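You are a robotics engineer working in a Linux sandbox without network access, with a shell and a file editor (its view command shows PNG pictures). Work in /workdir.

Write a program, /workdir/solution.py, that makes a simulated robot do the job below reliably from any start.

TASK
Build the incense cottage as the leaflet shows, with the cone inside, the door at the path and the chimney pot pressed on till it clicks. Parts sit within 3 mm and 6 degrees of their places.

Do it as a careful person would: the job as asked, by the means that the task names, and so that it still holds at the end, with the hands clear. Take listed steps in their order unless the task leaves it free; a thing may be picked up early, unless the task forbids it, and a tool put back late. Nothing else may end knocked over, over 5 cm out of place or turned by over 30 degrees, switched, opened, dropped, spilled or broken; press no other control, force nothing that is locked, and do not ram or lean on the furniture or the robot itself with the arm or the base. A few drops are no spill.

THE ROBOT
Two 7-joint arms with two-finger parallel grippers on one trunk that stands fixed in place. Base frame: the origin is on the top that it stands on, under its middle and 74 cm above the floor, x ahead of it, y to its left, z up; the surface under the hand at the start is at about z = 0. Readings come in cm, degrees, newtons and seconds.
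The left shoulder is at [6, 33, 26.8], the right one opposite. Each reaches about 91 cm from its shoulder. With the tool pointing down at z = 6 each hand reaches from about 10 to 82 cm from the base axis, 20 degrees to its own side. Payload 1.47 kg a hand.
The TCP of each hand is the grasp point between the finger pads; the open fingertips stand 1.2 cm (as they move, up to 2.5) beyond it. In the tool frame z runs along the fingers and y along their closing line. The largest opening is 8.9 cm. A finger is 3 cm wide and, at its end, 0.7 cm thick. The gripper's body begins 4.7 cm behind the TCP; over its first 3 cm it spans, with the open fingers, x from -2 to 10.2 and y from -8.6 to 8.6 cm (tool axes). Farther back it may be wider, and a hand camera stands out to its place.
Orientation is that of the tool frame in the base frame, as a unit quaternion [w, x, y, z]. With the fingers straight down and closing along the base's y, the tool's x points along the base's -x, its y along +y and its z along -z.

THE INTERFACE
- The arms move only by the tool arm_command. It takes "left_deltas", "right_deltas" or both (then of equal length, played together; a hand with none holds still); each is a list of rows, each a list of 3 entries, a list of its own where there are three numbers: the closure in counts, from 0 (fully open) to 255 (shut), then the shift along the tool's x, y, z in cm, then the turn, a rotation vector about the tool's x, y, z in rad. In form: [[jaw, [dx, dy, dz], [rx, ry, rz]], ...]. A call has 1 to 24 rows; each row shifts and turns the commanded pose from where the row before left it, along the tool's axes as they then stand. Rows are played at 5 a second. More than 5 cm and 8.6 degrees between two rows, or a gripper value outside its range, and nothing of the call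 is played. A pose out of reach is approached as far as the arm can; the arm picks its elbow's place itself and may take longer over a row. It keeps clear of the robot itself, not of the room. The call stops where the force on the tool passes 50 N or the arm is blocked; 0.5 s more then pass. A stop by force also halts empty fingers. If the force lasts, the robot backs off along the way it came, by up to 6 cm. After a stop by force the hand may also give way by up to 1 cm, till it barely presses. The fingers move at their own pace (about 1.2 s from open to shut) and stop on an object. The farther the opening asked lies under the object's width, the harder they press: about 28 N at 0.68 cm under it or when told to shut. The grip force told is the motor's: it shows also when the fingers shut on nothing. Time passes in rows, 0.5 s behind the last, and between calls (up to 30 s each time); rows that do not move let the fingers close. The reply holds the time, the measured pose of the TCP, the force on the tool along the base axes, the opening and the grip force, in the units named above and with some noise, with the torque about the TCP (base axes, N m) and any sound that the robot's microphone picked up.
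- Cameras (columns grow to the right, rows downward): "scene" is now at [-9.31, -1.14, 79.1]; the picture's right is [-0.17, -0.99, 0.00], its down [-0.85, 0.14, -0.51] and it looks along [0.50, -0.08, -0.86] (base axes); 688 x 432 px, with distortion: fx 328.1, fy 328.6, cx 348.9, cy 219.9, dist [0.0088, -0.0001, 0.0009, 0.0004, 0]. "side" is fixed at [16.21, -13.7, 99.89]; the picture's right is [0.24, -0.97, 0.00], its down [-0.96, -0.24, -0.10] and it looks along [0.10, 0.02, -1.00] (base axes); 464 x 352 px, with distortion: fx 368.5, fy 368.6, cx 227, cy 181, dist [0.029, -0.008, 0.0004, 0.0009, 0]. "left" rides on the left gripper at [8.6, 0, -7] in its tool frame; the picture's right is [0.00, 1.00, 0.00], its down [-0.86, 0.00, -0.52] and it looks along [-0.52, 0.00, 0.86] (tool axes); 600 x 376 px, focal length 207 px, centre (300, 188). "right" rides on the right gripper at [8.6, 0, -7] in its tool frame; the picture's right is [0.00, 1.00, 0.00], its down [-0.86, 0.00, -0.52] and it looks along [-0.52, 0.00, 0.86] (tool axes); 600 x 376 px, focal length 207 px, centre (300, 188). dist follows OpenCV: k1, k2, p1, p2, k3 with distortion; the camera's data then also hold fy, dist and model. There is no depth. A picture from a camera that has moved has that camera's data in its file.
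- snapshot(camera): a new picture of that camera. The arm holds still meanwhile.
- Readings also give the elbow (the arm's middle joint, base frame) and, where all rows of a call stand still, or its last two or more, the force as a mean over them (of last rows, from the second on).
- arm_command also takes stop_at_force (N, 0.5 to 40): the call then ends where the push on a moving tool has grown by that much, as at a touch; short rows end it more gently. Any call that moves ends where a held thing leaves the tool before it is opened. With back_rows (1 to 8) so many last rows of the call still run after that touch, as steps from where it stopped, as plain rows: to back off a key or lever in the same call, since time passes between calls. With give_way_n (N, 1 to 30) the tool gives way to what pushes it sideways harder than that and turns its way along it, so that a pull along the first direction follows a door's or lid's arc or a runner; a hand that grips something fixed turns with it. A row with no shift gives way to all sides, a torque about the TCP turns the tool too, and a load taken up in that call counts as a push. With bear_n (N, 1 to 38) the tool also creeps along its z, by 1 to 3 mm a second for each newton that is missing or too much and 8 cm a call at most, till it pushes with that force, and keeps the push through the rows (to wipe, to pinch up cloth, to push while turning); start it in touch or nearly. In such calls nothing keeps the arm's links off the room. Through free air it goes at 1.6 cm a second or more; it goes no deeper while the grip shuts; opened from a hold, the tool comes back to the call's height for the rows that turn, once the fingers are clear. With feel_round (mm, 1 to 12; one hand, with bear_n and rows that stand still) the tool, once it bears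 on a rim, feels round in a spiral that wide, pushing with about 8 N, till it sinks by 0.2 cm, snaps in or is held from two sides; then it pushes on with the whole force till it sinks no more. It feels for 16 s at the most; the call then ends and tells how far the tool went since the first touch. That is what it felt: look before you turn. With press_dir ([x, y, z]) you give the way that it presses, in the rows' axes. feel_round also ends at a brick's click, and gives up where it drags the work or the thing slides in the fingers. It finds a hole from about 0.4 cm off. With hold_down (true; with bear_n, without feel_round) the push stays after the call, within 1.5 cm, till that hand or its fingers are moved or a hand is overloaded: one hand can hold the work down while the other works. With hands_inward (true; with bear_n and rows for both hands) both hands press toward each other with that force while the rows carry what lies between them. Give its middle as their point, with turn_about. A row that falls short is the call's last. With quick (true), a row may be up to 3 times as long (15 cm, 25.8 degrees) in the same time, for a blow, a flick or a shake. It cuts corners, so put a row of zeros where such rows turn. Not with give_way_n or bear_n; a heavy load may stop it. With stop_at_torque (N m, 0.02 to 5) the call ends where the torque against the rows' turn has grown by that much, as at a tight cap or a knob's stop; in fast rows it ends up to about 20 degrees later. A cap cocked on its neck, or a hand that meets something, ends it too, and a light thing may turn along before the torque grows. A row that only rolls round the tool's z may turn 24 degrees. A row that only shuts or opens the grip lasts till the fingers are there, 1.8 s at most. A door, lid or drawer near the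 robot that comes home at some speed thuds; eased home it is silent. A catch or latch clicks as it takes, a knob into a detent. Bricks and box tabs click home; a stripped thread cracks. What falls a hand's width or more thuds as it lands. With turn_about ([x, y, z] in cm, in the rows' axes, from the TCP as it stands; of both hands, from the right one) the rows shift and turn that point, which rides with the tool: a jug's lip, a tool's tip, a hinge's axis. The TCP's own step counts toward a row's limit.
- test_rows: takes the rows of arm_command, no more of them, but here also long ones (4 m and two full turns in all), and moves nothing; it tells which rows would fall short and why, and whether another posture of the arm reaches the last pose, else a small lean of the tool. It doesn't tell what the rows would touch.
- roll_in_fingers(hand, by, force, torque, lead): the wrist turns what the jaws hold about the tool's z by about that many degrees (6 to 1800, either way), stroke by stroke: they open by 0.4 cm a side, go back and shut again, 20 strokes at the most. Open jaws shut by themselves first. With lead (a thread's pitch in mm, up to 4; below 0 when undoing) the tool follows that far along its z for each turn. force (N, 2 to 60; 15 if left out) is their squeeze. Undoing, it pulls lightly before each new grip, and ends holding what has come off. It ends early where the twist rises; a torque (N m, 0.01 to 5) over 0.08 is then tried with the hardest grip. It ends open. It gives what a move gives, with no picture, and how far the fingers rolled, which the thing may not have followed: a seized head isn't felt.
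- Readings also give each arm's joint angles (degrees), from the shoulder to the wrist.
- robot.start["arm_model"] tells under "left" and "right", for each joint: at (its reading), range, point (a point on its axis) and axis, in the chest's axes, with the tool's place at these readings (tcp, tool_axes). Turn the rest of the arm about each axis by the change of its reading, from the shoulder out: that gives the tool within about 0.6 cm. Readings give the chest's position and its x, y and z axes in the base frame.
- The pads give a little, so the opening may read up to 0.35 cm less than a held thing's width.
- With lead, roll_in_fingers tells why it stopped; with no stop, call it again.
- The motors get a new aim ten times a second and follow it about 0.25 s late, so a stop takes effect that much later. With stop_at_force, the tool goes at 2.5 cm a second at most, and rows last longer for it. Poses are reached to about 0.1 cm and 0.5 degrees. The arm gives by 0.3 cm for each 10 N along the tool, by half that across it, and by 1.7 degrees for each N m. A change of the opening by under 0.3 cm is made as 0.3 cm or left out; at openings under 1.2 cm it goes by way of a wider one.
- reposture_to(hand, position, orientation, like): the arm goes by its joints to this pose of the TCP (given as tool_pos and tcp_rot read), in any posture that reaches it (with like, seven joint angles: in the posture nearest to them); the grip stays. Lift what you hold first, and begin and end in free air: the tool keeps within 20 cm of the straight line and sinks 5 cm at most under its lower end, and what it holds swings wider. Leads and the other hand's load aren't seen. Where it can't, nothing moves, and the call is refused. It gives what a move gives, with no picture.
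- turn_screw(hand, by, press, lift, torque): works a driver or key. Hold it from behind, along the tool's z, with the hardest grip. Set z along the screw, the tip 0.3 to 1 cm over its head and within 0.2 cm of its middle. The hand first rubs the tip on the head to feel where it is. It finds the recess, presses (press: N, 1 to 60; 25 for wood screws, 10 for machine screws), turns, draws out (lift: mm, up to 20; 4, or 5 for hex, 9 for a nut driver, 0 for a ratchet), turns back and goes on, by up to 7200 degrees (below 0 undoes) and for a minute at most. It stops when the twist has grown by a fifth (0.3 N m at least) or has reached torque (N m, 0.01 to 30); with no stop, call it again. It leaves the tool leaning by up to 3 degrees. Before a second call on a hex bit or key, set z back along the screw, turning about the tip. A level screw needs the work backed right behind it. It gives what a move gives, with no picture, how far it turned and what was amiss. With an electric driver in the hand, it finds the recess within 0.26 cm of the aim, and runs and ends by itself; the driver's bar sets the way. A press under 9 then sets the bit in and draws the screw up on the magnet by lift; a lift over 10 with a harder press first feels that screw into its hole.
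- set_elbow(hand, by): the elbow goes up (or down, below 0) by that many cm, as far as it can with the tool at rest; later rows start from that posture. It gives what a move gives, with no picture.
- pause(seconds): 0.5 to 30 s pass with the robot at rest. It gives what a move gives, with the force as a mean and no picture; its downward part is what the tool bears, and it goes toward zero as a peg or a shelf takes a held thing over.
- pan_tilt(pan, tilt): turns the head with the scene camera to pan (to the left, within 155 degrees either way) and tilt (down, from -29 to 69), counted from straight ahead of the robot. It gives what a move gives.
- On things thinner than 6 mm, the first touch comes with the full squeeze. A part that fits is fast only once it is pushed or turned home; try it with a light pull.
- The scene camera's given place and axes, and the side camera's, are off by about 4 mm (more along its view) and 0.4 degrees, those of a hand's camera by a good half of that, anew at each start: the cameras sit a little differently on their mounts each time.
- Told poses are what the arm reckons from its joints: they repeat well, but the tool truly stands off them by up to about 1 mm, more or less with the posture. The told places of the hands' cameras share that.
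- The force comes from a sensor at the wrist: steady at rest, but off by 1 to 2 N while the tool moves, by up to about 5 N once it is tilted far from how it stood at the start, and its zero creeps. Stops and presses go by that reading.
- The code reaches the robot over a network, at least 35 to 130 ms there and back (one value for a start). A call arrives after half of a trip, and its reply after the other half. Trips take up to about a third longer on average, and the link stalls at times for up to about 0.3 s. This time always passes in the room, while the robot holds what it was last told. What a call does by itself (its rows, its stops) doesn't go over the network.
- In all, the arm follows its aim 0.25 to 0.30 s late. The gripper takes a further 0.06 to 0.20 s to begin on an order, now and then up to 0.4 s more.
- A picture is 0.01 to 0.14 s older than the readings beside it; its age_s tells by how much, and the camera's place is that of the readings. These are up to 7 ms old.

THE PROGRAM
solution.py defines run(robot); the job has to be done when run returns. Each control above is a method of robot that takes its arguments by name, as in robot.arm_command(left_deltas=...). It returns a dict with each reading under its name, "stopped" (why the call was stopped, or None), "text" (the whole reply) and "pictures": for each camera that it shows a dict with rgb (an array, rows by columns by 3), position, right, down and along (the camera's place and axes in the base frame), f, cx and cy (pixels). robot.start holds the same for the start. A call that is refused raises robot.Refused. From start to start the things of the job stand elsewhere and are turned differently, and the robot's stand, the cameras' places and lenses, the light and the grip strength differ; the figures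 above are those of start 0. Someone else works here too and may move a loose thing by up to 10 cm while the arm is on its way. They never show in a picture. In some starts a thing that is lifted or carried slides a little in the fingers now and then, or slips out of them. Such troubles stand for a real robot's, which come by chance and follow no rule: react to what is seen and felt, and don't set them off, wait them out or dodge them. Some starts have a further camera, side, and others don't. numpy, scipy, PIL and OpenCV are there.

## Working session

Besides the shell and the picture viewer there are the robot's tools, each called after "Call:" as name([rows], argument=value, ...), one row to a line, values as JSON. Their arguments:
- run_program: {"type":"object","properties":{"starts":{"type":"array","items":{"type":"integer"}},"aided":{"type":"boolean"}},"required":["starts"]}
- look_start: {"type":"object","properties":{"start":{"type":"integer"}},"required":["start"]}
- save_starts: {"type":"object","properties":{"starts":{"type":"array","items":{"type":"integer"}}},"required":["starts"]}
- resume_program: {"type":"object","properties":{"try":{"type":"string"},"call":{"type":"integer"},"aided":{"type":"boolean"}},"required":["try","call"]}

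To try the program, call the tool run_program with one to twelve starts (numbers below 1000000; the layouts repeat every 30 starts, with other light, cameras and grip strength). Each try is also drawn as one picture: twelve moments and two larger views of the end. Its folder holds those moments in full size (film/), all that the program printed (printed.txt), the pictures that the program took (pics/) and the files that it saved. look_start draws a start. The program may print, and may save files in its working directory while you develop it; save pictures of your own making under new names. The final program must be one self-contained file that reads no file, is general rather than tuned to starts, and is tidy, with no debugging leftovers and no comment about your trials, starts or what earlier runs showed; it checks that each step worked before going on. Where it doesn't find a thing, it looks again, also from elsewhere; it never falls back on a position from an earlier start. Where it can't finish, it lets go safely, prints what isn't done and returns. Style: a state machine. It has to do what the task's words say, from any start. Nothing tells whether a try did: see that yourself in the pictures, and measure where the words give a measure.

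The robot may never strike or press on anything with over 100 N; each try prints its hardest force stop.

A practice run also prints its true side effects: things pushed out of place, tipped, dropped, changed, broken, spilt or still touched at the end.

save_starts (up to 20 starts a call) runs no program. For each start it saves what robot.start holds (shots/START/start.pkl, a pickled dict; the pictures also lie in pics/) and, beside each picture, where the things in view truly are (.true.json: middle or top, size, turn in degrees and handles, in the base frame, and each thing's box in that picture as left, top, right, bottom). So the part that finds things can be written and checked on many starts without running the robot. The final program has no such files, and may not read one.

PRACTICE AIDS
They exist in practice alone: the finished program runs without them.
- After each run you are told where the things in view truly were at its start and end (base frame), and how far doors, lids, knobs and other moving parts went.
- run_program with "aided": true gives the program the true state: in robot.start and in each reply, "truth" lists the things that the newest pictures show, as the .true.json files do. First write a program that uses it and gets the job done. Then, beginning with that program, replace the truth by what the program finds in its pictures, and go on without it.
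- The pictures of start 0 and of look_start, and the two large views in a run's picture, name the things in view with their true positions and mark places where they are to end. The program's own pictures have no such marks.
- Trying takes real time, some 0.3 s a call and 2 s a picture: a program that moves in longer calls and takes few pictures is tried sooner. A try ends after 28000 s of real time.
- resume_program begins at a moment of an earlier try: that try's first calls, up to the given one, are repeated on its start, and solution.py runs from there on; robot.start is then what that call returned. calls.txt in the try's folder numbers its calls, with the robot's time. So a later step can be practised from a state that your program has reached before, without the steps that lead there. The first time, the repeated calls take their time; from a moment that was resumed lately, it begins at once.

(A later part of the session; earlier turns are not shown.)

```bash
cd /workdir && sed -n 980,1400p solution.py
```

```text
def from_aside(y):
    return [(0, y, 8.6, 0), (0, y, 1.6, 0), (0, 0, 1.6, 0)]


class Seat:
    """A place for a part on a host. The part comes in through the entry's steps: x, y, z and a lean about y."""

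    def __init__(self, host, local, entry=STRAIGHT):
        self.host, self.local = host, local
        level = inverse(local) @ flat(*local[:3, 3], yaw_of(local))
        self.entry = [level @ pose((x, y, z), rot(Y, lean)) @ inverse(level) for x, y, z, lean in entry]

    @property
    def at(self):
        return self.host.at @ self.local

    @property
    def firm(self):
        """Whether it is a hole in the base or in a rack, whose rim bears being rubbed on."""
        return self.host.shape in (BASE, *RACKS) and self.local[2, 3] <= BASE_TOP


class Part(Thing):
    """A part with its seat in the cottage. It is gripped across width, the fingertips at the height tips.

    A doubtful part has fallen or could not be taken, and needs a close look.
    """

    def __init__(self, name, shape, period, seat, width, tips):
        super().__init__(name, shape, period)
        self.seat, self.width, self.tips = seat, width, tips
        self.doubtful = self.clicked = False

    @property
    def near_seat(self):
        return self.seat.host.at is not None and norm(self.at[:3, 3] - self.seat.at[:3, 3]) < 2


SURE, FOUND, LIKELY, STILL_THERE = 0.75, 0.6, 0.5, 0.45
SEATED = 0.3

# How far the kit's stretch of the bench goes to each side of the base.
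STRETCH = 33


def is_free(shape, at, others):
    """Whether none of the other things is in the way of this pose."""
    points = carry(at, shape.middle + 0.7 * (thin_out(shape.skin, 60) - shape.middle))
    return all((other.depth(carry(inverse(other_at), points)) < 0.1).mean() < 0.35 for other, other_at in others)


def is_borne(shape, at, others):
    """Whether this pose touches the table or one of the other things."""
    return lowest(shape, at) < 0.6 or any(gap(shape, at, *other) < 0.6 for other in others)


def misfit(shape, at, goal):
    """How far a pose is from a seat, 1 being the most for a seated part. One that has missed stands high or leans."""
    moves = carry(at, shape.corners) - carry(goal, shape.corners)
    return max(np.abs(moves[:, 2]).max() / SEATED, norm(moves.mean(axis=0)) / (2 * SEATED), between(at[:3, 2], Z) / 8)


def judge(pictures, shape, guesses, others, sigma, frame=None):
    """Fit a shape from each of the guesses; gives the best evidence (0 if nothing is seen), and that pose."""
    fits = [fit(pictures, shape, guess, others, sigma, frame) for guess in guesses]
    return max(((evidence(pictures, shape, at, others) or 0, at) for at in fits), key=first, default=(0, None))


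class Bench:
    """What is known of the things on the bench. The parts are listed in the leaflet's order."""

    def __init__(self):
        self.table = Thing("table", TABLE, 360, pose())
        self.base = base = Thing("base", BASE, 360)
        self.racks = [Thing("rack", shape, 360) for shape in RACKS]
        self.leaflet_foot = None
        x, y = HOUSE

        def on_base(name, shape, u, v, yaw, entry=STRAIGHT, tips=3.9):
            return Part(name, shape, 180, Seat(base, flat(u, v, BASE_TOP, yaw), entry), THICK, tips)

        cup = Part("burner cup", CUP, ROUND, Seat(base, flat(x, y, BASE_TOP - 0.9, 0)), 2.76, 1.1)
        roof = Part("roof", ROOF, 180, Seat(base, flat(x, y, BASE_TOP + WALL_HEIGHT - 0.6, 0)), 2.6, 4.5)
        self.parts = [
            cup,
            Part("incense cone", CONE, ROUND, Seat(cup, flat(0, 0, 1.5, 0)), 1.4, 0.95),
            on_base("two-window wall", WINDOW_WALL, x, y + 3.55, 0),
            on_base("outer end wall", END_WALL, x - 4.75, y, 90, from_aside(0.3)),
            on_base("inner end wall", END_WALL, x + 4.75, y, 90, from_aside(-0.3)),
            on_base("door wall", DOOR_WALL, x, y - 3.55, 0, CORNER_BY_CORNER),
            roof,
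            Part("chimney pot", POT, ROUND, Seat(roof, flat(0, 0, 6.4, 0)), 2.4, 0.5),
            on_base("short fir", SHORT_FIR, 7.6, -2.5, 0, tips=2.6),
            on_base("tall fir", TALL_FIR, 6.8, 4.0, 0, tips=4.4)]
        self.things = [base, *self.racks, *self.parts]

    @property
    def middle(self):
        """The y of the kit's middle; till the base is found, that of the arm's home."""
        return (HOME if self.base.at is None else self.base.at)[1, 3]

    def next_part(self):
        return next((part for part in self.parts if not part.placed or (part.shape is POT and not part.clicked)), None)

    def stray_part(self):
        """A loose part that rests against the cottage, if there is one: the last in order."""
        built = [part for part in self.parts if part.at is not None and part.near_seat]
        return next((part for part in reversed(self.parts) if part.at is not None and not part.placed and any(
            other is not part and gap(part.shape, part.at, other.shape, other.at) < 0.4 for other in built)), None)

    def known(self, *but):
        """Shape and pose of each thing whose pose is known, but for some."""
        return [(thing.shape, thing.at) for thing in self.things if thing.at is not None and thing not in but]

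    def leaflet(self):
        return [(LEAFLET, pose((self.leaflet_foot, 0, 0)))] if self.leaflet_foot else []

    def obstacles(self, *but):
        missing = [thing for thing in self.things if thing.at is None and thing.last is not None and thing not in but]
        return self.known(*but) + [(thing.shape, thing.last) for thing in missing] + self.leaflet()

    def unknown(self):
        """The stretches of bench on both sides of the kit, where other things may stand."""
        ys = [y for shape, at in self.known() for y in carry(at, shape.corners)[:, 1]] or [0]
        right, left = np.clip([min(ys) - 2, max(ys) + 2], self.middle - STRETCH, self.middle + STRETCH)
        return [(UNKNOWN, flat(30, left, 0, 0)), (UNKNOWN, flat(30, right, 0, 180))]

    def move(self, thing, at):
        """Note a thing's new pose, or None; the parts that are built onto it go along."""
        thing.at, thing.last = at, thing.last if thing.at is None else thing.at
        if at is not None:
            thing.seen = carry(at, thing.shape.middle)
        for part in self.parts:
            if part.placed and part.seat.host is thing:
                self.move(part, None if at is None else part.seat.at)

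    def square_up(self, part):
        """Spin a round part's frame so that its grasps run along and across the nearest straight thing."""
        _, at = min(((shape.depth(carry(inverse(at), part.at[:3, 3])), at) for shape, at in self.known(part)
                     if shape not in (CUP, CONE, POT)), key=first)
        part.at = part.at @ flat(0, 0, 0, yaw_of(inverse(part.at) @ at))

    def refit(self, thing, pictures):
        """Look for a thing near its last pose. Gives whether it is there, or None if that place is not in view.

        Heights are measured only where the pictures can tell them: of a wide thing, or from several places.
        """
        others = self.known(thing)
        unmoved = evidence(pictures, thing.shape, thing.at, others)
        if unmoved is None:
            return None
        sigma = ANYHOW if not thing.upright else UPRIGHT if thing is self.base or len(pictures) > 1 else STANDING
        score, at = judge(pictures, thing.shape, [thing.at], others, sigma)
        if score > STILL_THERE:
            self.move(thing, at)
        return score > STILL_THERE or unmoved > FOUND

    def search(self, thing, pictures, rests, sigma, count, reach):
        """Likely poses of a thing on the bench, within reach of where it was last seen."""
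        low, high = (-4, self.middle - STRETCH - 4), ((self.leaflet_foot or 64) + 1, self.middle + STRETCH + 4)
        if thing.seen is not None:
            low, high = np.maximum(low, thing.seen[:2] - reach), np.minimum(high, thing.seen[:2] + reach)
        others = self.known(thing) + ROBOT
        poses = Search(pictures, thing.shape, others + self.leaflet()).poses(rests, low, high, sigma, count)
        return [at for at in poses if is_free(thing.shape, at, others)]

    def find(self, thing, pictures, reach=np.inf):
        """Search for a thing that stands. Other missing parts of its colour that turn up are noted too."""
        rivals = [thing] if thing is self.base else [p for p in self.parts if p.shape.colour == thing.shape.colour]
        for guess in self.search(thing, pictures, thing.rests(), STANDING, 3 + len(rivals), reach):
            missing = {other.shape: other for other in reversed(rivals) if other.at is None}
            if missing and is_free(thing.shape, guess, self.known()):
                guesses = [guess @ spin for spin in thing.spins(180)] if thing.period == 360 else [guess]
                score, at, shape = max(((*judge(pictures, shape, guesses, self.known(), UPRIGHT), shape)
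                                        for shape in missing), key=first)
                if score > (FOUND if missing[shape].seen is None else SURE) and is_free(shape, at, self.known()):
                    self.move(missing[shape], at)

    def find_fallen(self, part, pictures, reach):
        """Search for a part that may lie in any way.

        The farther from where it was seen, the plainer it has to show. So has a cup upside down, which shows no hollow.
        """
        def doubt(at):
            return 0.006 * max(0, norm(at[:2, 3] - part.seen[:2]) - 12) + 0.08 * (shape is CUP and at[2, 2] < -0.3)

        shape, others = part.shape, self.known(part)
        guesses = self.search(part, pictures[-5:], part.tumbles(), ANYHOW, 8, reach)
        guesses += [at for at in (part.at, part.last) if at is not None][:1]
        fits = [judge(pictures, shape, [guess @ flip], others, ANYHOW) for guess in guesses for flip in part.flips()]
        score, at = max(((score - doubt(at), at) for score, at in fits if is_borne(shape, at, others)),
                        key=first, default=(0, None))
        if score > LIKELY and between(at[:3, 2], Z) < 8:
            level_score, level = judge(pictures, shape, [flat(*at[:3, 3], yaw_of(at))], others, UPRIGHT)
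            at = level if level_score > score - 0.04 else at
        self.move(part, at if score > LIKELY else None)

    def check_seat(self, part, pictures):
        """Whether a part is in its seat. If it is not, its pose is measured anew, as far as that can be done."""
        shape, goal, others = part.shape, part.seat.at, self.known(part)
        near = fit(pictures, shape, goal, others, IN_SEAT)
        seated = evidence(pictures, shape, blend(goal, near, 1 / max(1, misfit(shape, near, goal))), others) or 0
        guesses = [goal @ pose(0.5 * Z, rot(Y, lean)) for lean in (-15, 0, 15)]
        guesses += [goal @ pose(turn=rot(X, lean)) for lean in (-10, 0, 10)]
        score, at = judge(pictures, shape, guesses, others, ANYHOW)
        part.placed = max(seated, score * (misfit(shape, at, goal) < 1)) > max(STILL_THERE, score - 0.08)
        self.move(part, at if score > STILL_THERE and not part.placed else goal)
        return part.placed

    def check_built(self, pictures):
        """Check the parts that are built in, as far as they show.

        The cup lies hidden round the cone. A roof that sits well vouches for all that is under it,
        and for a pot that has clicked onto it.
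        """
        for part in reversed(self.parts[1:]):
            if part.placed and not part.clicked and part.at is not None:
                shows = evidence(pictures, part.shape, part.at, self.known(part)) is not None
                if shows and self.check_seat(part, pictures) and part.shape is ROOF:
                    break

    def sort_walls(self, walls, pictures):
        """Tell these walls apart by their faces: of the poses found, each gets the one that matches best."""
        places = [wall.at for wall in walls if wall.at is not None]
        matches = [face_match(pictures, at, [known for known in self.known() if known[1] is not at]) for at in places]
        order = max(itertools.permutations(walls, len(places)),
                    key=lambda order: sum(match[wall.shape] for wall, match in zip(order, matches)))
        for wall in walls:
            self.move(wall, places[order.index(wall)] if wall in order else None)
        for wall in order:
            self.refit(wall, pictures)

    def find_rack(self, rack, pictures):
        """A rack is sought under the plates that stand in it."""
        plates = [part for part in self.parts if part.shape in TABS and part.at is not None and not part.placed]
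        guesses = [flat(*part.at[:2, 3], 0, yaw_of(part.at)) @ spin @ pose(-y * Y) for part in plates if part.upright
                   for y, length in RACKS[rack.shape] if 0 < length - TABS[part.shape] < 0.3 for spin in part.spins()]
        counts = [sum(np.less(apart(a, b), (1, 20)).all() for b in guesses) for a in guesses]
        agreed = [guess for guess, count in zip(guesses, counts) if count == max(counts)]
        score, at = judge(pictures, rack.shape, agreed, self.known(), UPRIGHT)
        if score > STILL_THERE:
            rack.at = at

    def update(self, pictures, held=None, reach=np.inf):
        """Check all things against the pictures, and search for those that are missing."""
        for thing in self.things:
            if thing.at is not None and not thing.placed and self.refit(thing, pictures) is False:
                self.move(thing, None)
        if self.base.at is None:
            self.find(self.base, pictures)
        self.check_built(pictures)
        missing = [part for part in self.parts if part.at is None and part is not held and self.base.at is not None]
        for part in sorted(missing, key=lambda part: -part.shape.radius):
            part.placed = False
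            if part.at is None:
                self.find(part, pictures, reach)
        self.sort_walls([part for part in missing if part.shape in OPENINGS], pictures)
        for part in missing:
            if part.at is None and part.seen is not None:
                self.find_fallen(part, pictures, reach)
        for rack in self.racks:
            if rack.at is None:
                self.find_rack(rack, pictures)

    def find_leaflet(self, pictures):
        """The leaflet's foot is where the bench turns pale, beyond the base."""
        xs = np.arange(carry(self.base.at, BASE.corners)[:, 0].max() + 2, 70, 0.25)
        points = np.array([[(x, self.base.at[1, 3] + y, 0) for y in range(-12, 13)] for x in xs])
        pale, seen = 0, 0
        for picture in pictures:
            pixels = picture.project(points)
            pale = pale + (picture.at(picture.colour("pale"), pixels) * picture.shows(pixels)).sum(axis=1)
            seen = seen + picture.shows(pixels).sum(axis=1)
        beyond = np.flatnonzero(pale > 0.4 * seen + 1)
        self.leaflet_foot = xs[beyond[0]] if len(beyond) else xs[-1]


# ------------------------------------------------------------------ planning

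PAD = 3.0
STEEPEST = 65

# Where a lying part can be gripped: the grip's yaw, its width, its height on the part, and the half thickness there.
HOLDS = {WINDOW_WALL: [(90, 8.4, 4.3, 0.45), (0, THICK, 5.0, 4.2)],
         DOOR_WALL: [(90, 8.4, 4.3, 0.45), (0, THICK, 5.0, 4.2)],
         END_WALL: [(90, 8.0, 4.3, 0.45), (0, THICK, 5.0, 4.0)],
         TALL_FIR: [(90, 3.6, 2.95, 0.45), (90, 2.55, 5.9, 0.45), (0, THICK, 3.5, 1.2)],
         SHORT_FIR: [(90, 2.8, 1.95, 0.45), (90, 2.0, 3.9, 0.45), (0, THICK, 2.3, 1.0)],
         CUP: [(0, 2.76, 0, 1.3)], CONE: [(0, 1.45, 0, 0.67)], POT: [(0, 2.35, 0, 1.1)],
         ROOF: [(0, 2.6, 6.2, 1.0), (90, 2.6, 6.2, 1.0)]}

# How the parts can lie on the table.
LYING = {CUP: [rot(X, 90)], CONE: [rot(X, 100)], POT: [rot(X, 90)], ROOF: [rot(Y, 90), rot(X, 122)],
         **{shape: [rot(X, 90), rot(Y, 90 if shape in OPENINGS else 101)] for shape in TABS}}


class Grasp:
    """A way to hold a part: the tool's pose in the part's frame, and the opening with which the hand comes and goes.

    A makeshift grasp only serves to set the part down somewhere else.
    """

    def __init__(self, tool, width, play=1.2, makeshift=True, cost=0):
        self.tool, self.width, self.makeshift, self.cost = tool, width, makeshift, cost
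        self.opening = min(FULL_OPENING, width + play)


FIST = Grasp(pose(), 0, 0)


def over_axis(spin, tilt, width, height, from_corner):
    """A tool pose, tilted about its closing line.

    The pads' front edges cross the part's axis at a height, and that far from their lower corner.
    """
    axes = spin[:3, :3] @ DOWN @ rot(Y, tilt)
    tip = np.array([-np.sign(axes[2, 0]) * (PAD / 2 - from_corner), 0, tip_reach(width)])
    return pose(height * Z - axes @ tip, axes)


def plain_grasps(part):
    """Grasps from the part's top, with which it can be fitted."""
    for tilt in (0, 15, -15, 30, -30, 45, -45):
        slope = abs(np.sin(np.radians(tilt)))
        from_corner = min(PAD / 2, 0.2 / max(slope, 0.01))
        for spin in part.spins({ROUND: 20, 180: 90 if part.shape is ROOF else 180}[part.period]):
            tool = over_axis(spin, tilt, part.width, part.tips + from_corner * slope, from_corner)
            yield Grasp(tool, part.width, 1.6 if part.period == ROUND else 2.0, makeshift=False)


def righting_grasps(part, at):
    """Slanting grasps that clear the table both where the part lies and where it stands.

    The cone is too thin up there: it is gripped lower, and let go just over the table.
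    """
    spins, spare = [0], -0.5 if part.shape is CONE else 0.15
    if part.period == ROUND:
        spins = range(0, 180, 20) if abs(at[2, 2]) > 0.95 else [yaw_of(pose(turn=np.outer(at[2, :3], X)))]
    for (yaw, width, height, half), angle in itertools.product(HOLDS[part.shape], (22, 30, 36, 41, 45, 49, 54, 60, 68)):
        sin, cos = np.sin(np.radians(angle)), np.cos(np.radians(angle))
        beyond = min(PAD / 2, (half - 0.12) / cos)
        for spin, half_turn, sign in itertools.product(spins, (0, 180), (1, -1)):
            tool = over_axis(flat(0, 0, 0, yaw + spin + half_turn), sign * angle, width,
                             max(height, PAD * sin + spare) - beyond * sin, PAD - beyond)
            yield Grasp(tool, width)


def loose_grasps(part):
    """Grasps from above of a part that lies in any way, wherever the pads find two faces opposite each other."""
    shape, down = part.shape, -part.at[2, :3]
    lines = [X, Y, Z]
    if part.period == ROUND:
        lines = [Z, unit(np.cross(Z, down))] if abs(down[2]) < 0.95 else [rot(Z, yaw) @ X for yaw in range(0, 180, 30)]
    floor = ((shape.corners - shape.middle) @ down).max() - 0.15
    ways = [(line, along) for line in lines if abs(line @ down) < 0.75
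            for along in [rot(line, tilt) @ unit(down - (down @ line) * line) for tilt in range(-60, 61, 15)]
            + [axis for axis in (X, Y, Z, -X, -Y, -Z) if abs(axis @ line) < 1e-6 and axis @ down > 0.7]]
    asides, bites = np.arange(-4, 5) * min(1, shape.radius / 4), (PAD, 0.6 if shape is ROOF else 1.8)
    for (line, along), aside, bite in itertools.product(ways, asides, bites):
        axes = np.column_stack([np.cross(line, along), line, along])
        points = (shape.skin - shape.middle) @ axes - aside * X
        points = points[np.abs(points[:, 0]) < PAD / 2]
        if len(points):
            slope = down @ axes
            deepest = min(points[:, 2].max() - 0.15, (floor - aside * slope[0] - PAD / 2 * abs(slope[0])) / slope[2])
            depth = min(deepest, points[:, 2].min() + bite)
            points = points[points[:, 2] < depth - 0.3]
        if len(points) and (bite == PAD or depth < deepest):
            low, high = points[:, 1].min(), points[:, 1].max()
            left, right = (points[np.abs(points[:, 1] - y) < 0.03][:, ::2].mean(axis=0) for y in (low, high))
            if norm(left - right) < 0.5 and abs(left[0]) < PAD / 2 - 0.55 and 0.8 < high - low < FULL_OPENING - 0.4:
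                tool = pose(shape.middle + axes @ (aside, (low + high) / 2, depth - tip_reach(high - low)), axes)
                if gap(hand(high - low + 0.4), tool, shape, pose()) > 0.05:
                    for roll, play in itertools.product((0, 180), (1.2, 0.5)):
                        cost = 0.5 + 0.2 * aside ** 2 + 2 * (bite < PAD) + 3 * (play < 1)
                        yield Grasp(tool @ flat(0, 0, 0, roll), high - low, play, cost=cost)


def contacts(part, shift):
    """Poses of the shut hand that can shift a part: on top of a flat one, to draw it along, or behind any other."""
    shape = part.shape
    if shape in TABS:
        spots, yaws = carry(part.at, shape.middle + np.outer((0, -0.4, 0.4), shape.radius * Z)), range(0, 360, 30)
        away, room = Z, 0
    else:
        spots = [(*carry(part.at, shape.middle)[:2], max(0, lowest(shape, part.at)) + 0.3)]
        yaws = yaw_of(pose(turn=np.outer(shift, X))) + np.arange(0, 360, 90)
        away, room = -unit(shift), 0.5
    for spot, yaw in itertools.product(spots, yaws):
        tool = pose(spot + tip_reach(0) * Z, pointing_down(yaw))
        while gap(hand(0), tool, shape, part.at) < room:
            tool = shifted(tool, 0.2 * away)
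        yield tool


Plan = collections.namedtuple("Plan", "cost grasp seat spin")


class Planner:
    """Chooses grasp and seat for a part, and ways that keep clear of the things on the bench."""

    def __init__(self, bench, arm):
        self.bench, self.arm = bench, arm
        self.failed = []

    def effort(self, tool, grasp):
        """A cost for the tool's tilt, for the arm's strain, and for the likeness to poses that have failed."""
        alike = sum(norm(tool[:3, 3] - other[:3, 3]) < 4 and apart(tool, other)[1] < 25 for other in self.failed)
        return (tilt_of(tool) / (30 if grasp.makeshift else 17)) ** 2 + self.arm.strain(tool) + 18 * alike

    def crowding(self, tool, grasp, part, at):
        """A cost for how near the hand comes to other things; it may come close to those that the part touches."""
        shape, others, unknown, cost = hand(grasp.opening), self.bench.obstacles(part), self.bench.unknown(), 0
        if (lowest(hand(grasp.width), tool) < -0.05 or gap(hand(grasp.opening, False), tool, *KEEP_OUT) < 0.3
                or clearance(self.arm.knuckle(tool), others + unknown + [(TABLE, pose())]) < KNUCKLE_RADIUS + 1):
            return np.inf
        for other, other_at in others + ROBOT:
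            room = gap(shape, tool, other, other_at)
            if room < ROOMY:
```

```bash
cd /workdir && sed -n 1400,1720p solution.py
```

```text
            if room < ROOMY:
                touched = gap(part.shape, at, other, other_at) < 0.15
                if room < (0.03 if touched else 0.25):
                    return np.inf
                cost += 0 if touched and other in (BASE, CUP, ROOF, *RACKS) else 2 * (ROOMY - room) ** 2
        return cost + sum(max(0, -gap(shape, tool, *zone)) for zone in unknown)

    def way(self, start, goal, opening, load=None, from_here=True):
        """Poses from start to goal: up, across at the least height that is clear, and down.

        A load is a part and the tool's pose in its frame.
        """
        moving = [(hand(opening), pose())] + ([(load[0].shape, inverse(load[1]))] if load else [])
        obstacles = self.bench.obstacles(*(load[:1] if load else ())) + self.bench.unknown() + [(TABLE, pose())]
        least = max(start[2, 3], goal[2, 3])
        for z in np.arange(least, max(least, 36) + 1, 1.5):
            across = [at_height(start, z)] + self.arm.arc(at_height(start, z), at_height(goal, z), from_here)
            if clearance([self.arm.knuckle(tool) for tool in across], obstacles).min() > KNUCKLE_RADIUS + 1 and all(
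                    gap(shape, tool @ in_tool, *obstacle) > 1.2
                    for tool in across for shape, in_tool in moving for obstacle in obstacles):
                break
        return across + [goal]

    def lifted_clear(self, tool, opening):
        """The tool's pose, raised till the hand is well clear of all things."""
        obstacles = self.bench.obstacles() + self.bench.unknown()
        while any(gap(hand(opening), tool, *obstacle) < ROOMY for obstacle in obstacles):
            tool = shifted(tool, 1.5 * Z)
        return tool

    def free_places(self, part, turns):
        """Seats on the table, clear of other things, for the part turned in these ways; the nearest first."""
        shape, others = part.shape, self.bench.obstacles(part) + self.bench.unknown() + ROBOT
        places = np.array([(x, y + self.bench.base.at[1, 3], 1) for x in range(12, 54, 3) for y in range(-30, 31, 3)])
        room = clearance(places, others)
        for place in sorted(places[room > min(shape.radius, 3) + 2.5], key=lambda place: norm(place - part.at[:3, 3])):
            for turn in turns:
                at = resting(shape, turn, place - Z)
                if all(gap(shape, at, *other) > 1.5 for other in others):
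                    yield Seat(self.bench.table, at)

    def stands(self, part):
        """Seats where a part can stand for a while: free slots in the racks, or free places on the table."""
        if part.shape in TABS:
            seats = [Seat(rack, pose((0, y, RACK_TOP))) for rack in self.bench.racks if rack.at is not None
                     for y, length in RACKS[rack.shape] if length > TABS[part.shape]]
            grasp = next(plain_grasps(part))
            return [seat for seat in seats if self.crowding(seat.at @ grasp.tool, grasp, part, seat.at) < np.inf
                    and all(gap(part.shape, seat.at, *other) > 1 for other in self.bench.known(part, seat.host))]
        turns = [rot(Z, yaw) for yaw in range(0, part.period, 45)]
        return list(itertools.islice(self.free_places(part, turns), 12 * len(turns)))

    def beds(self, part, stands):
        """Seats on the table where a part lies such that the hand has room to stand it up."""
        def handy(seat):
            return any(self.effort(tool, grasp) < 6 and self.crowding(tool, grasp, part, seat.at) < 2
                       for grasp in grasps for tool in [seat.at @ grasp.tool])

        seats = []
        for lying in LYING[part.shape]:
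            grasps = [grasp for grasp in righting_grasps(part, pose(turn=lying)) if self.best_end(part, grasp, stands)]
            turns = [rot(Z, yaw) @ lying for yaw in range(0, 360, 30)]
            seats += itertools.islice(filter(handy, self.free_places(part, turns)), 24 if grasps else 0)
        return seats

    def best_end(self, part, grasp, seats):
        """The cheapest way to set the part down with this grasp, or None."""
        ends = sorted((Plan(self.effort(tool, grasp), grasp, seat, spin)
                       for seat in seats for spin in part.spins(20 if part.period == ROUND else None)
                       for tool in [seat.at @ spin @ grasp.tool] if tilt_of(tool) < STEEPEST), key=first)
        best = None
        for end in ends:
            if best and (best.cost < end.cost + 0.5 or end.cost > ends[0].cost + 2):
                break
            at = end.seat.at @ end.spin
            drop = np.clip(0.1 - lowest(hand(grasp.width), at @ grasp.tool), 0, 0.6 if at[2, 2] > 0.9 else 1)
            cost = end.cost + 3 * drop + self.crowding(raised(at, drop) @ grasp.tool, grasp, part, raised(at, drop))
            if cost < (best.cost if best else np.inf):
                best = end._replace(cost=cost)
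        return best

    def best_plan(self, part, grasps, seats, limit):
        """The cheapest plan that brings the part to one of the seats, or None."""
        picks = [(grasp.cost + self.effort(tool, grasp), grasp, tool)
                 for grasp in grasps for tool in [part.at @ grasp.tool] if tilt_of(tool) < STEEPEST]
        best = None
        for cost, grasp, tool in sorted(picks, key=first):
            if cost > limit - 0.3:
                break
            cost += self.crowding(tool, grasp, part, part.at)
            end = cost < limit and self.best_end(part, grasp, seats)
            if end and cost + end.cost < limit:
                best, limit = end, cost + end.cost
        return best and best._replace(cost=limit)

    def plan(self, part):
        """Straight to its seat, if it is the part's turn; else to where it stands, or at least lies handier."""
        plan = part is self.bench.next_part() and self.best_plan(part, plain_grasps(part), [part.seat], 35)
        if plan:
            return plan
        grasps, stands = [*plain_grasps(part), *righting_grasps(part, part.at), *loose_grasps(part)], self.stands(part)
        return self.best_plan(part, grasps, stands, 35) or self.best_plan(part, grasps, self.beds(part, stands), 60)

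    def slides(self, part):
        """Level shifts of a part that meet nothing, each with a cost for how near other things it ends."""
        shape, slides = part.shape, []
        others = [other for other in self.bench.obstacles(part) + self.bench.unknown() + ROBOT + [KEEP_OUT]
                  if highest(*other) > lowest(shape, part.at) + 0.3]
        overlaps = [min(0, gap(shape, part.at, *other)) - 0.15 for other in others]
        for yaw in range(0, 360, 15):
            for length in range(1, 11):
                shift = length * rot(Z, yaw) @ X
                at = shifted(part.at, shift)
                if any(gap(shape, at, *other) < overlap for other, overlap in zip(others, overlaps)):
                    break
                room = np.array([clearance(carry(at, shape.middle), [other]) for other in others])
                if length in (3, 5, 7, 10):
                    slides.append(((np.maximum(9 - room, 0) ** 2).sum() / 4 + length / 2, shift))
        return sorted(slides, key=first)

    def shoves(self, part):
        """Ways to move a part into the open with the shut fingers: first and last tool pose, the cheapest first."""
        shoves = []
        for cost, shift in self.slides(part)[:40]:
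            for start in contacts(part, shift):
                tools = [shifted(start, share * shift) for share in np.linspace(0, 1, 4)]
                if all(self.crowding(tool, FIST, part, part.at) < np.inf for tool in tools):
                    shoves.append((cost + max(self.effort(tool, FIST) for tool in tools), start, tools[-1]))
            if len(shoves) > 40:
                break
        return [(start, end) for _, start, end in sorted(shoves, key=first)]


# ------------------------------------------------------------------- the job

# How a held part may be off, along the pads, across them and upward.
SLID = (0.025, 0.1, 0.3, 0.01, 0.001, 0.015)
SWUNG = (0.15, 0.1, 0.5, 0.01, 0.15, 0.015)

# Where a part is tried next when it meets a rim, along the pads and across them.
OFFSETS = [(0, 0), (0, 0), (0.15, 0), (-0.15, 0), (0, 0.15), (0, -0.15), (0.35, 0), (-0.35, 0)]


class Builder:
    """The state machine. Each state is a method that does one step, checks it, and gives the next state."""

    def __init__(self, robot):
        self.link = Link(robot)
        self.arm, self.idle_arm = Arm(self.link, "right"), Arm(self.link, "left")
        self.bench = Bench()
        self.planner = Planner(self.bench, self.arm)
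        self.pictures = []
        self.part = self.grasp = self.seat = self.spin = self.gripped = self.in_hand = None
        self.holding = False
        self.tries = collections.Counter()

    def run(self):
        state = self.make_room
        while state:
            try:
                state = state()
            except self.link.robot.Refused as refusal:
                self.arm.aim = self.arm.tool
                state = self.give_up(f"the robot refused a call ({refusal})")

    # ---- helpers

    def again(self, step, limit):
        """Count a try of this step for the present part; gives whether it is still allowed."""
        self.tries[self.part, step] += 1
        return self.tries[self.part, step] <= limit

    def way_to(self, goal):
        load = (self.part, self.in_hand) if self.holding else None
        return self.planner.way(self.arm.aim, goal, self.arm.opening, load)

    def travel(self, goal):
        """Gives whether the hand got there."""
        stopped = self.arm.follow(self.way_to(goal), settle=True)
        if not stopped and apart(self.arm.tool, goal)[0] > 0.4:
            stopped = self.arm.follow([goal], settle=True)
        distance, angle = apart(self.arm.tool, goal)
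        if stopped or distance > 0.6 or angle > 3:
            self.arm.aim = self.arm.tool
            self.arm.leave_column()
            return False
        self.arm.keep_elbow_up()
        return True

    def go_home(self):
        """Bring the arm back to its usual posture: slanting grasps may leave it twisted."""
        self.arm.lift_to(24)
        self.travel(HOME)
        self.arm.untwist()

    def views_round(self, point, height, rolls=(50, 135, 220, 305)):
        """Tool poses for a look down at a point, from several sides."""
        x, y, _ = point - self.arm.shoulder
        turns = [pointing_down(np.degrees(np.arctan2(y, x)) + roll)
                 for roll in sorted(rolls, reverse=self.arm.polar(self.arm.aim)[3] > 180)]
        views = [at_height(pose(point - 3 * turn[:, 0], turn), height) for turn in turns]
        return [self.planner.lifted_clear(view, self.arm.opening) for view in views]

    def high_views(self):
        """Tool poses for a look over the whole bench."""
        return [pose((x, self.bench.middle + y, HIGH), pointing_down(yaw)) for x, y, yaw in
                ((40, 0, 180), (36, -26, 150), (34, 20, 220), (34, -10, 100), (34, 10, 270))]

    def close_views(self):
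        """Tool poses for a closer look at each quarter of the bench, from other sides with each search."""
        roll = 70 + (110 + 75 * self.tries[self.part, "survey"]) % 220
        return [view for x, y in ((24, -18), (44, -18), (44, 20), (24, 20))
                for view in self.views_round(np.array([x, self.bench.middle + y, 0]), 20, [roll])]

    def look_from(self, views):
        """Pictures from those of the views that the arm can take up."""
        for view in views:
            if self.arm.reaches(thin_way(self.way_to(view))) and self.travel(view):
                picture = self.arm.look()
                if self.holding:
                    picture.cover(self.part.shape, picture.tool @ inverse(self.in_hand), 15)
                yield picture

    def rise(self, at):
        """How far over its grasp the fingers are clear of the part at this pose."""
        tips = lowest(hand(self.grasp.opening, False), at @ self.grasp.tool)
        return highest(self.part.shape, at) - tips + 2.5

    def pick(self):
        """The tool's pose at the part, with the fingertips clear of the table."""
        tool = self.part.at @ self.grasp.tool
        return raised(tool, max(0, 0.12 - lowest(hand(self.grasp.width), tool)))

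    def hover(self):
        return max(7, self.rise(self.part.at))

    def measure(self, pictures):
        """Fit the part anew. Gives how far it is from where it was thought, or None if it is not there."""
        part, before = self.part, self.part.at
        if not self.bench.refit(part, pictures):
            return None
        if part.period == ROUND:
            part.at = pose(part.at[:3, 3], turn_onto(before[:3, 2], part.at[:3, 2]) @ before[:3, :3])
        return apart(before, part.at)[0]

    def still_holds(self):
        self.holding = self.arm.opening > self.grasp.width - 0.55
        return self.holding

    def place(self, step=pose()):
        """The tool's pose with the held part in its seat, or at a step of its entry."""
        return self.seat.at @ step @ self.spin @ self.in_hand

    def shortfall(self):
        return self.arm.tool[2, 3] - self.place()[2, 3]

    def pads(self):
        """A frame where the pads grip, with axes along them, across them, and upward."""
        tool = self.arm.tool
        across = unit(tool[:3, 1] * (1, 1, 0))
        axes = np.column_stack([np.cross(across, Z), across, Z])
        return pose(carry(tool, (tip_reach(self.arm.opening) - 0.8) * Z), axes)

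    def held_pose(self, picture):
        """The held part's score and pose: as gripped, slid down or swung. The less it has moved, the likelier."""
        gripped, pads = picture.tool @ inverse(self.gripped), self.pads()
        slides = [raised(gripped, -z) for z in (0, 0.35, 0.7, 1.1, 1.5, 2.0)]
        swings = [nudged(at, pads, (0, 0, 0, 0, angle, 0)) for at in slides[::2] for angle in (-0.3, 0, 0.3)]
        rated = []
        for guesses, sigma, doubt in (slides, SLID, 0), (swings, SWUNG, 0.06):
            for guess in guesses:
                score, at = judge([picture], self.part.shape, [guess], (), sigma, pads)
                distance, angle = apart(at, gripped)
                rated.append((score - doubt - 0.06 * distance - 0.012 * angle, at))
        score, at = max(rated, key=first)
        return score, at

    def set_down(self):
        """Lower the held part onto a free place of the table, and let go."""
        part, arm = self.part, self.arm
        part.at = arm.tool @ inverse(self.in_hand)
        for seat in itertools.islice(self.planner.free_places(part, [part.at[:3, :3]]), 30):
            tool = raised(seat.at, 1) @ self.in_hand
            over = raised(tool, part.shape.radius)
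            if (self.planner.crowding(tool, self.grasp, part, seat.at) < np.inf
                    and arm.reaches(thin_way(self.way_to(over))) and self.travel(over)):
                break
        arm.follow([at_height(arm.aim, 0)], step=0.4, stop_at_force=5)
        arm.set_opening(self.grasp.opening)
        self.holding = False

    # ---- states: getting to know the bench

    def make_room(self):
        """Lift both hands, and put the idle one aside."""
        idle = self.idle_arm
        self.arm.lift_to(HIGH)
        idle.lift_to(HIGH)
        idle.follow(idle.arc(idle.aim, pose((24, 64, HIGH), pointing_down(240))))
        return self.find_base

    def find_base(self):
        """Look down on the bench, from one place after another, till the base shows."""
        base = self.bench.base
        for picture in self.look_from(self.high_views()):
            picture.balance()
            base.at = base.seen = None
            self.bench.find(base, [picture])
            if base.at is not None:
                return self.calibrate
        return self.give_up("the base was not found")

    def calibrate(self):
        """Look at the base from four sides, to learn how the hand's camera sits."""
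        arm, base = self.arm, self.bench.base
        pictures = list(self.look_from(self.views_round(base.at[:3, 3], 17)))
        others = self.bench.known(base)
        if len(pictures) > 2:
            at = calibrate(arm.camera, pictures, base.at, others)
            score = min(evidence([picture], BASE, at, others) or 0 for picture in pictures)
            if score > FOUND:
```

```bash
cd /workdir && sed -n 1720,2011p solution.py
```

```text
            if score > FOUND:
                self.bench.move(base, at)
                self.pictures = pictures
                return self.survey
        arm.camera = Camera()
        return self.find_base if self.again("calibrate", 3) else self.give_up("the camera could not be calibrated")

    def survey(self):
        """Look over the bench and bring what is known up to date; look from more places while a thing is missing."""
        bench, pictures, held = self.bench, self.pictures, self.part if self.holding else None
        rounds = [self.high_views()[:3], self.high_views()[3:]]
        if held:
            held.at = held.last = None
        else:
            rounds += [self.views_round(self.arm.tool[:3, 3], 24), self.close_views()]
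            self.go_home()
            self.arm.set_opening(FULL_OPENING)
        for views, reach in zip(rounds, (20, 20, np.inf, np.inf)):
            pictures += self.look_from(views)
            if not pictures:
                continue
            if bench.leaflet_foot is None:
                bench.find_leaflet(pictures)
            bench.update(pictures, held, reach)
            if all(thing.at is not None or thing is held for thing in [bench.base, *bench.parts]):
                break
        self.pictures = []
        if bench.base.at is None:
            return self.give_up("the base was not found")
        return self.carry if held else self.choose

    # ---- states: fetching a part

    def choose(self):
        """Take up the next part in the leaflet's order, but first one that has fallen against the cottage."""
        self.part = self.bench.stray_part() or self.bench.next_part()
        if self.part is None:
            return self.inspect
        if self.part.placed:
            return self.press
        if not self.again("choose", 16):
            return self.give_up(f"the {self.part.name} could not be put in place")
        if self.part.at is None:
            return self.survey if self.again("survey", 3) else self.give_up(f"the {self.part.name} was not found")
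        return self.examine if self.part.doubtful or self.part.near_seat or not self.part.upright else self.plan

    def examine(self):
        """Look from close by at a part that has fallen, or may have left its seat, to learn just how it lies."""
        part, bench = self.part, self.bench
        middle = carry(part.at, part.shape.middle)
        pictures = list(self.look_from(self.views_round(middle, middle[2] + 12)))
        if pictures and part.near_seat and bench.refit(bench.base, pictures) and bench.check_seat(part, pictures):
            return self.choose
        if pictures:
            bench.find_fallen(part, pictures, 2.5)
            part.doubtful = part.at is None
        self.pictures = pictures
        return self.survey if part.at is None else self.plan

    def plan(self):
        """Choose a grasp and a seat such that the arm reaches both where the part is and where it goes."""
        part, arm = self.part, self.arm
        if part.period == ROUND:
            self.bench.square_up(part)
        plan = self.again("plan", 60) and self.planner.plan(part)
        if not plan:
            return self.shove
        _, self.grasp, self.seat, self.spin = plan
        self.in_hand = self.grasp.tool
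        pick = self.pick()
        over = raised(pick, self.hover())
        there = thin_way(self.planner.way(arm.aim, over, self.grasp.opening)) + descent(pick, self.hover())
        back = self.planner.way(over, self.place(self.seat.entry[0]), self.grasp.width, (part, self.in_hand), False)
        if arm.reaches(there + thin_way(back) + [self.place()]):
            return self.approach
        self.planner.failed.append(self.place() if arm.reaches(there) else pick)
        return self.plan

    def shove(self):
        """No grasp has room where the part lies: move it into the open with the shut fingers."""
        part, arm = self.part, self.arm
        arm.set_opening(0)
        for start, end in self.planner.shoves(part)[:20] if self.again("shove", 6) else ():
            over = raised(start, part.shape.radius + 2)
            if arm.reaches(thin_way(self.way_to(over)) + [start, end]) and self.travel(over):
                if part.shape not in TABS:
                    arm.follow([start, end], step=0.25, stop_at_force=4)
                elif arm.follow([raised(start, -1)], step=0.3, stop_at_force=3) and apart(arm.tool, start)[0] < 1.2:
                    arm.wipe((end - start)[:3, 3])
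                arm.follow([at_height(arm.aim, over[2, 3])], step=1)
                self.planner.failed += [start, end]
                self.bench.move(part, None)
                self.pictures = []
                return self.survey
        return self.give_up(f"the hand cannot get at the {part.name}")

    def approach(self):
        """Hover over the part and measure it from there."""
        part, arm = self.part, self.arm
        pick = self.pick()
        arrived = self.travel(raised(pick, self.hover()))
        if arrived:
            arm.set_opening(self.grasp.opening)
        if not (arrived and arm.reaches(descent(pick, self.hover()))):
            self.planner.failed.append(pick)
            arm.leave_column()
            return self.choose
        self.pictures = ([] if part.upright else self.pictures) + [arm.look()]
        moved = self.measure(self.pictures)
        if moved is None:
            self.planner.failed.append(pick)
            self.bench.move(part, None)
            self.pictures = []
            return self.survey
        return self.take if moved < 0.6 else self.choose

    def take(self):
        """Go down round the part, measure it once more, grip it and lift it."""
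        part, arm = self.part, self.arm
        pick = self.pick()
        over = raised(pick, self.rise(part.at))
        stopped = (arm.follow([at_height(pick, arm.aim[2, 3]), raised(over, -1.5)], step=1.5)
                   or arm.follow([pick], step=0.4, settle=True, stop_at_force=6))
        blocked = stopped and apart(arm.tool, pick)[0] > 0.3
        moved = None if blocked else self.measure(self.pictures + [arm.look()])
        self.pictures = []
        if moved is not None and moved < 0.5:
            pick = at_height(self.pick(), arm.tool[2, 3] + 0.15) if stopped else self.pick()
            if apart(pick, arm.tool)[0] > 0.12:
                arm.follow([pick], step=0.2, settle=True, stop_at_force=6)
            self.gripped = self.in_hand = inverse(part.at) @ arm.tool
            arm.set_opening(0)
            if -0.45 < arm.opening - self.grasp.width < 0.25:
                self.holding, part.clicked = True, False
                self.tries[part, "insert"] = 0
                arm.follow([raised(arm.aim, 1.5)], step=0.5)
                return self.carry
            arm.set_opening(self.grasp.opening)
        self.planner.failed.append(pick)
        if blocked or moved is not None:
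            part.doubtful = True
        else:
            self.bench.move(part, None)
        if arm.follow([over]):
            arm.leave_column()
        return self.survey

    def carry(self):
        """Bring the part to just over its seat."""
        if not self.still_holds():
            return self.lost
        arrived = self.seat.host.at is not None and self.travel(self.place(self.seat.entry[0]))
        if not self.still_holds():
            return self.lost
        if arrived:
            return self.align
        return self.survey if self.again("carry", 3) else self.give_up(f"the {self.part.name} could not be carried")

    def lost(self):
        """The part has left the fingers: let it come to rest, then look for it."""
        part = self.part
        part.at, part.last, part.seen, part.doubtful = None, None, self.arm.tool[:3, 3], True
        self.link.call("pause", seconds=2)
        return self.survey

    # ---- states: fitting a part

    def align(self):
        """Measure how the part sits in the fingers, and the seat, unless the camera looks along the table."""
        part, bench = self.part, self.bench
        picture = self.arm.look()
        part.at = picture.tool @ inverse(self.in_hand)
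        hosts = [bench.base] * (self.seat is part.seat) + [self.seat.host] * (self.seat.host.shape in (ROOF, *RACKS))
        if tilt_of(picture.eye) < 66 and any(bench.refit(host, [picture]) is False for host in hosts):
            return self.survey if self.again("align", 3) else self.give_up(f"the seat of the {part.name} is not seen")
        score, at = self.held_pose(picture)
        self.in_hand = inverse(at) @ picture.tool
        return self.insert if score > 0.2 or not self.tries[part, "insert"] else self.start_over

    def insert(self):
        """Lower the part till it touches, and feel whether it went in."""
        part, arm, seat = self.part, self.arm, self.seat
        offset = self.pads()[:3, :3] @ (*OFFSETS[self.tries[part, "insert"]], 0)
        above, *entry, place = [shifted(self.place(step), offset) for step in [*seat.entry, pose()]]
        self.link.heard.clear()
        arm.follow([above], step=1, settle=True)
        if not arm.follow(entry, step=0.25, turn=1.5, settle=True, stop_at_force=4):
            arm.follow([raised(place, 1.2), raised(place, -1.8)], step=0.16, stop_at_force=6)
        if self.still_holds() and seat.firm and SEATED < self.shortfall() < 1.4:
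            arm.feel_round()
        part.clicked |= part.shape is POT and "snap" in self.link.heard
        if not self.still_holds():
            return self.lost
        if abs(self.shortfall()) < SEATED or seat.host is self.bench.table:
            return self.release
        return self.settle if self.shortfall() < 2 else self.retry

    def settle(self):
        """The hand stopped too high or too low: look whether the part is in its seat, and has slid in the fingers."""
        goal = self.seat.at @ self.spin
        score, at = judge([self.arm.look()], self.part.shape, [raised(goal, z) for z in (0, 0.4, 0.85)],
                          self.bench.known(self.part), SWUNG, self.pads())
        return self.release if score > STILL_THERE and apart(at, goal)[0] < 1.5 * SEATED else self.retry

    def retry(self):
        """Lift the part off, to try a little aside."""
        above = self.place(self.seat.entry[0])
        self.arm.follow([at_height(self.arm.aim, above[2, 3]), above], step=1, settle=True)
        if not self.still_holds():
            return self.lost
        return self.align if self.again("insert", len(OFFSETS) - 1) else self.start_over

    def start_over(self):
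        """The part does not go in as it is held: lay it down, to be gripped anew."""
        if not self.again("start over", 2):
            return self.give_up(f"the {self.part.name} does not go in")
        self.set_down()
        return self.lost

    def release(self):
        """Let go and draw back."""
        part, arm, seat = self.part, self.arm, self.seat
        arm.set_opening(self.grasp.opening)
        self.holding = False
        self.bench.move(part, seat.at @ self.spin)
        arm.follow([raised(arm.aim, self.rise(part.at))], step=1.5, settle=True)
        return self.verify

    def verify(self):
        """Look at the part from two sides, to see that it stands in its seat, and its neighbours in theirs."""
        part, arm, bench = self.part, self.arm, self.bench
        roll, middle = arm.polar(arm.aim)[3], carry(part.at, part.shape.middle)
        views = self.views_round(middle, middle[2] + 11, [roll + 70 * np.sign(180 - roll)])
        pictures = [arm.look(), *self.look_from(views)]
        if self.seat is not part.seat:
            self.go_home()
            part.doubtful = part.period == ROUND
            return self.choose if bench.refit(part, pictures) else self.survey
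        bench.refit(bench.base, pictures)
        bench.check_built(pictures)
        bench.check_seat(part, pictures)
        return self.choose

    def press(self):
        """Press the pot on with the shut fingertips, harder and harder, till it clicks."""
        part, arm = self.part, self.arm
        yaw, _ = yaw_and_lean(arm.aim)
        top = pose(carry(part.at, (POT.corners[:, 2].max() + tip_reach(0)) * Z), pointing_down(yaw))
        self.travel(raised(top, 2.5))
        arm.set_opening(0)
        arm.follow([raised(top, 0.7)], step=1, settle=True)
        self.link.heard.clear()
        idle = arm.force
        arm.follow([raised(top, -0.5)], step=0.12, stop_at_force=3)
        touch = arm.tool
        while not self.link.heard and (arm.force - idle)[2] < 40 and arm.aim[2, 3] > top[2, 3] - 3.5:
            drift = (arm.tool - touch)[:3, 3] * (1, 1, 0)
            stopped = arm.follow([shifted(arm.aim, -0.2 * Z - 0.7 * drift)], step=0.1)
            if stopped:
                break
        part.clicked = "snap" in self.link.heard
        arm.follow([at_height(top, arm.aim[2, 3] + 1.5), raised(top, 3)], step=0.5, settle=True)
        return self.choose if part.clicked or self.again("press", 2) else self.give_up("the chimney pot did not click")

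    # ---- states: the end

    def inspect(self):
        """Look at the cottage from two sides; a part that is not in its place is fitted anew."""
        bench = self.bench
        self.arm.lift_to(24)
        self.arm.set_opening(FULL_OPENING)
        pictures = list(self.look_from(self.views_round(bench.base.at[:3, 3], 24, (90, 180, 270))))
        if not pictures or not bench.refit(bench.base, pictures):
            return self.survey if self.again("inspect", 2) else self.give_up("the cottage could not be looked over")
        bench.check_built(pictures)
        return self.finish if all(part.placed for part in bench.parts) else self.choose

    def give_up(self, why):
        """Set down what is held, and say what is left undone."""
        if self.holding:
            self.set_down()
        left = [part.name for part in self.bench.parts if not part.placed]
        print(f"Not done: {why}." + (f" Not in place: {', '.join(left)}." if left else ""))
        return self.finish

    def finish(self):
        self.arm.lift_to(HIGH)
        return None


def run(robot):
    Builder(robot).run()
```

```bash
cd /workdir && grep -n -B3 -A3 'score, at = max(rated' src/g_task.py; grep -n -A5 'stopped = arm.follow(\[shifted(arm.aim, -0.2' src/g_task.py; grep -n -A14 '    def run(self)' src/g_task.py; cat dev/footer.py | head -60
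```

```text
142-                score, at = judge([picture], self.part.shape, [guess], (), sigma, pads)
143-                distance, angle = apart(at, gripped)
144-                rated.append((score - doubt - 0.06 * distance - 0.012 * angle, at))
145:        score, at = max(rated, key=first)
146-        log("in hand", round(score, 2), (pads[:3, :3].T @ (carry(at, self.part.shape.middle) - carry(gripped, self.part.shape.middle))).round(2), np.degrees(pads[:3, :3].T @ rotvec(at[:3, :3] @ gripped[:3, :3].T)).round(1))
147-        return score, at
148-
460:            stopped = arm.follow([shifted(arm.aim, -0.2 * Z - 0.7 * drift)], step=0.1)
461-            log("press", (arm.tool - top)[:3, 3].round(2), arm.force - idle, self.link.heard)
462-            if stopped:
463-                break
464-        part.clicked = "snap" in self.link.heard
465-        arm.follow([at_height(top, arm.aim[2, 3] + 1.5), raised(top, 3)], step=0.5, settle=True)
26:    def run(self):
27-        state = self.make_room
28-        while state:
29-            try:
30-                state = state()
31-            except self.link.robot.Refused as refusal:
32-                self.arm.aim = self.arm.tool
33-                state = self.give_up(f"the robot refused a call ({refusal})")
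34-
35-    # ---- helpers
36-
37-    def again(self, step, limit):
38-        """Count a try of this step for the present part; gives whether it is still allowed."""
39-        self.tries[self.part, step] += 1
40-        return self.tries[self.part, step] <= limit


# ---- development only
import pickle as _pickle, time as _time, traceback as _tb, base64 as _b64
_REC, _CK, _B, _LOG, _NOTE = [], [], [None], [], []
_EL = {}
def log(*a):
    line = " ".join(str(x) for x in a); _LOG.append("    " + line)
    if line[:3].isupper(): _NOTE.append("%d:%s" % (len(_CK) - 1, line[:44]))
def _show(at): return '(%.2f %.2f %.2f yaw %.1f tilt %.1f)'%(*at[:3,3],yaw_of(at),between(at[:3,2],Z))
class _Robot:
    def __init__(s, robot): s.r, s.n, s.start, s.Refused = robot, 0, robot.start, robot.Refused
    def __getattr__(s, name):
        def call(**a):
            s.n += 1
            r = s.last = getattr(s.r, name)(**a)
            for h in ("left", "right"):
                if h + "_elbow" in r and r[h + "_elbow"][2] < _EL.get(h, 99): _EL[h] = r[h + "_elbow"][2]
            if r.get("right_elbow", [0, 0, 99])[2] < 35 and _EL.get("ck") != len(_CK): _EL["ck"] = len(_CK); log("ELBOW", r["right_elbow"][2], r["right_tool_pos"])
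            if r.get("heard"): log("heard", r["heard"]); _NOTE.append(str(r["heard"]))
            if name == "test_rows" and "fall short" in r["text"]: log("unreached", r["text"][:150].replace("\n", " "))
            st = r.get("stopped")
            if st and "as much as" not in st and "it sank" not in st: log("STOP", st.split("):")[-1][:90])
            return r
        return call
_look = Arm.look
def _look2(self):
    p = _look(self); b = _B[0]; r = self.link.robot.last; data = dict(r["pictures"][self.name]); data["rgb"] = np.asarray(data["rgb"], np.uint8)
    _REC.append(dict(data=data, tool=self.tool, opening=self.opening, arm=self.name, state=b.state_name, part=b.part and b.part.name, ck=len(_CK) - 1,
                     correction=self.camera.correction.copy(), grey=self.camera.grey.copy(), calibrated=self.camera.calibrated, truth=r.get("truth"),
                     in_hand=b.in_hand, things=[(t.name, None if t.at is None else t.at.copy(), getattr(t, "placed", None)) for t in b.bench.things]))
    key = b.part and {"outer end wall": "end wall", "inner end wall": "end wall", "roof": "cottage roof"}.get(b.part.name, b.part.name)
    tr = sorted([t for t in (r.get("truth") or []) if t["name"] == key], key=lambda t: norm(np.array(t["centre"]) - self.tool[:3, 3]))
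    log("picture", len(_REC) - 1, *[(t["centre"], t["yaw"], t["tilt"], "in tool", carry(inverse(self.tool), t["centre"]).round(2).tolist()) for t in tr[:1]])
    if b.state_name == "survey" and b.part: _dump()
    return p
def _dump():
    open("log.txt", "w").write("\n".join(_LOG) + "\n")
    _pickle.dump(_REC, open("rec.pkl", "wb")); _pickle.dump(_CK, open("ck.pkl", "wb"))
Arm.look = _look2
def _save(b):
    T = b.bench.things + [b.bench.table]
    return dict(call=b.link.robot.n, state=b.state_name, things=[(None if t.at is None else t.at.tolist(), getattr(t, "placed", None)) for t in b.bench.things], foot=b.bench.leaflet_foot and float(b.bench.leaflet_foot),
                arms=[(a.aim.tolist(), a.jaw, a.camera.correction.tolist(), a.camera.grey.tolist(), a.camera.calibrated) for a in (b.arm, b.idle_arm)], clicked=b.bench.parts[7].clicked,
                part=b.part and T.index(b.part), grasp=b.grasp and {k: np.asarray(v).tolist() for k, v in b.grasp.__dict__.items()},
                seat=b.seat and (b.part is not None and b.seat is b.part.seat, T.index(b.seat.host), b.seat.local.tolist()),
                spin=None if b.spin is None else b.spin.tolist(), in_hand=None if b.in_hand is None else b.in_hand.tolist(), gripped=None if b.gripped is None else b.gripped.tolist(), holding=bool(b.holding))
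def _restore(b, c):
    A = lambda v: None if v is None else np.array(v); T = b.bench.things + [b.bench.table]
    for t, (at, placed) in zip(T, c["things"]):
        t.at = A(at); t.seen = None if at is None else carry(t.at, t.shape.middle)
        if placed is not None: t.placed = placed
    b.bench.leaflet_foot = c["foot"]
    for a, (aim, a.jaw, co, gr, a.camera.calibrated) in zip((b.arm, b.idle_arm), c["arms"]): a.aim, a.camera.correction, a.camera.grey = A(aim), A(co), A(gr)
    b.bench.parts[7].clicked = c.get("clicked", False); b.part = c["part"] and T[c["part"]]; b.spin, b.in_hand, b.holding = A(c["spin"]), A(c["in_hand"]), c["holding"]; b.gripped = A(c["gripped"])
    if c["grasp"]: b.grasp = Grasp.__new__(Grasp); b.grasp.__dict__.update(c["grasp"], tool=A(c["grasp"]["tool"]))
    if c["seat"]: b.seat = b.part.seat if c["seat"][0] else Seat(T[c["seat"][1]], A(c["seat"][2]))
    b.link.robot.n = c["call"]
    for t in b.bench.parts:
        if t.seen is None: t.seen = b.arm.tool[:3, 3]
```

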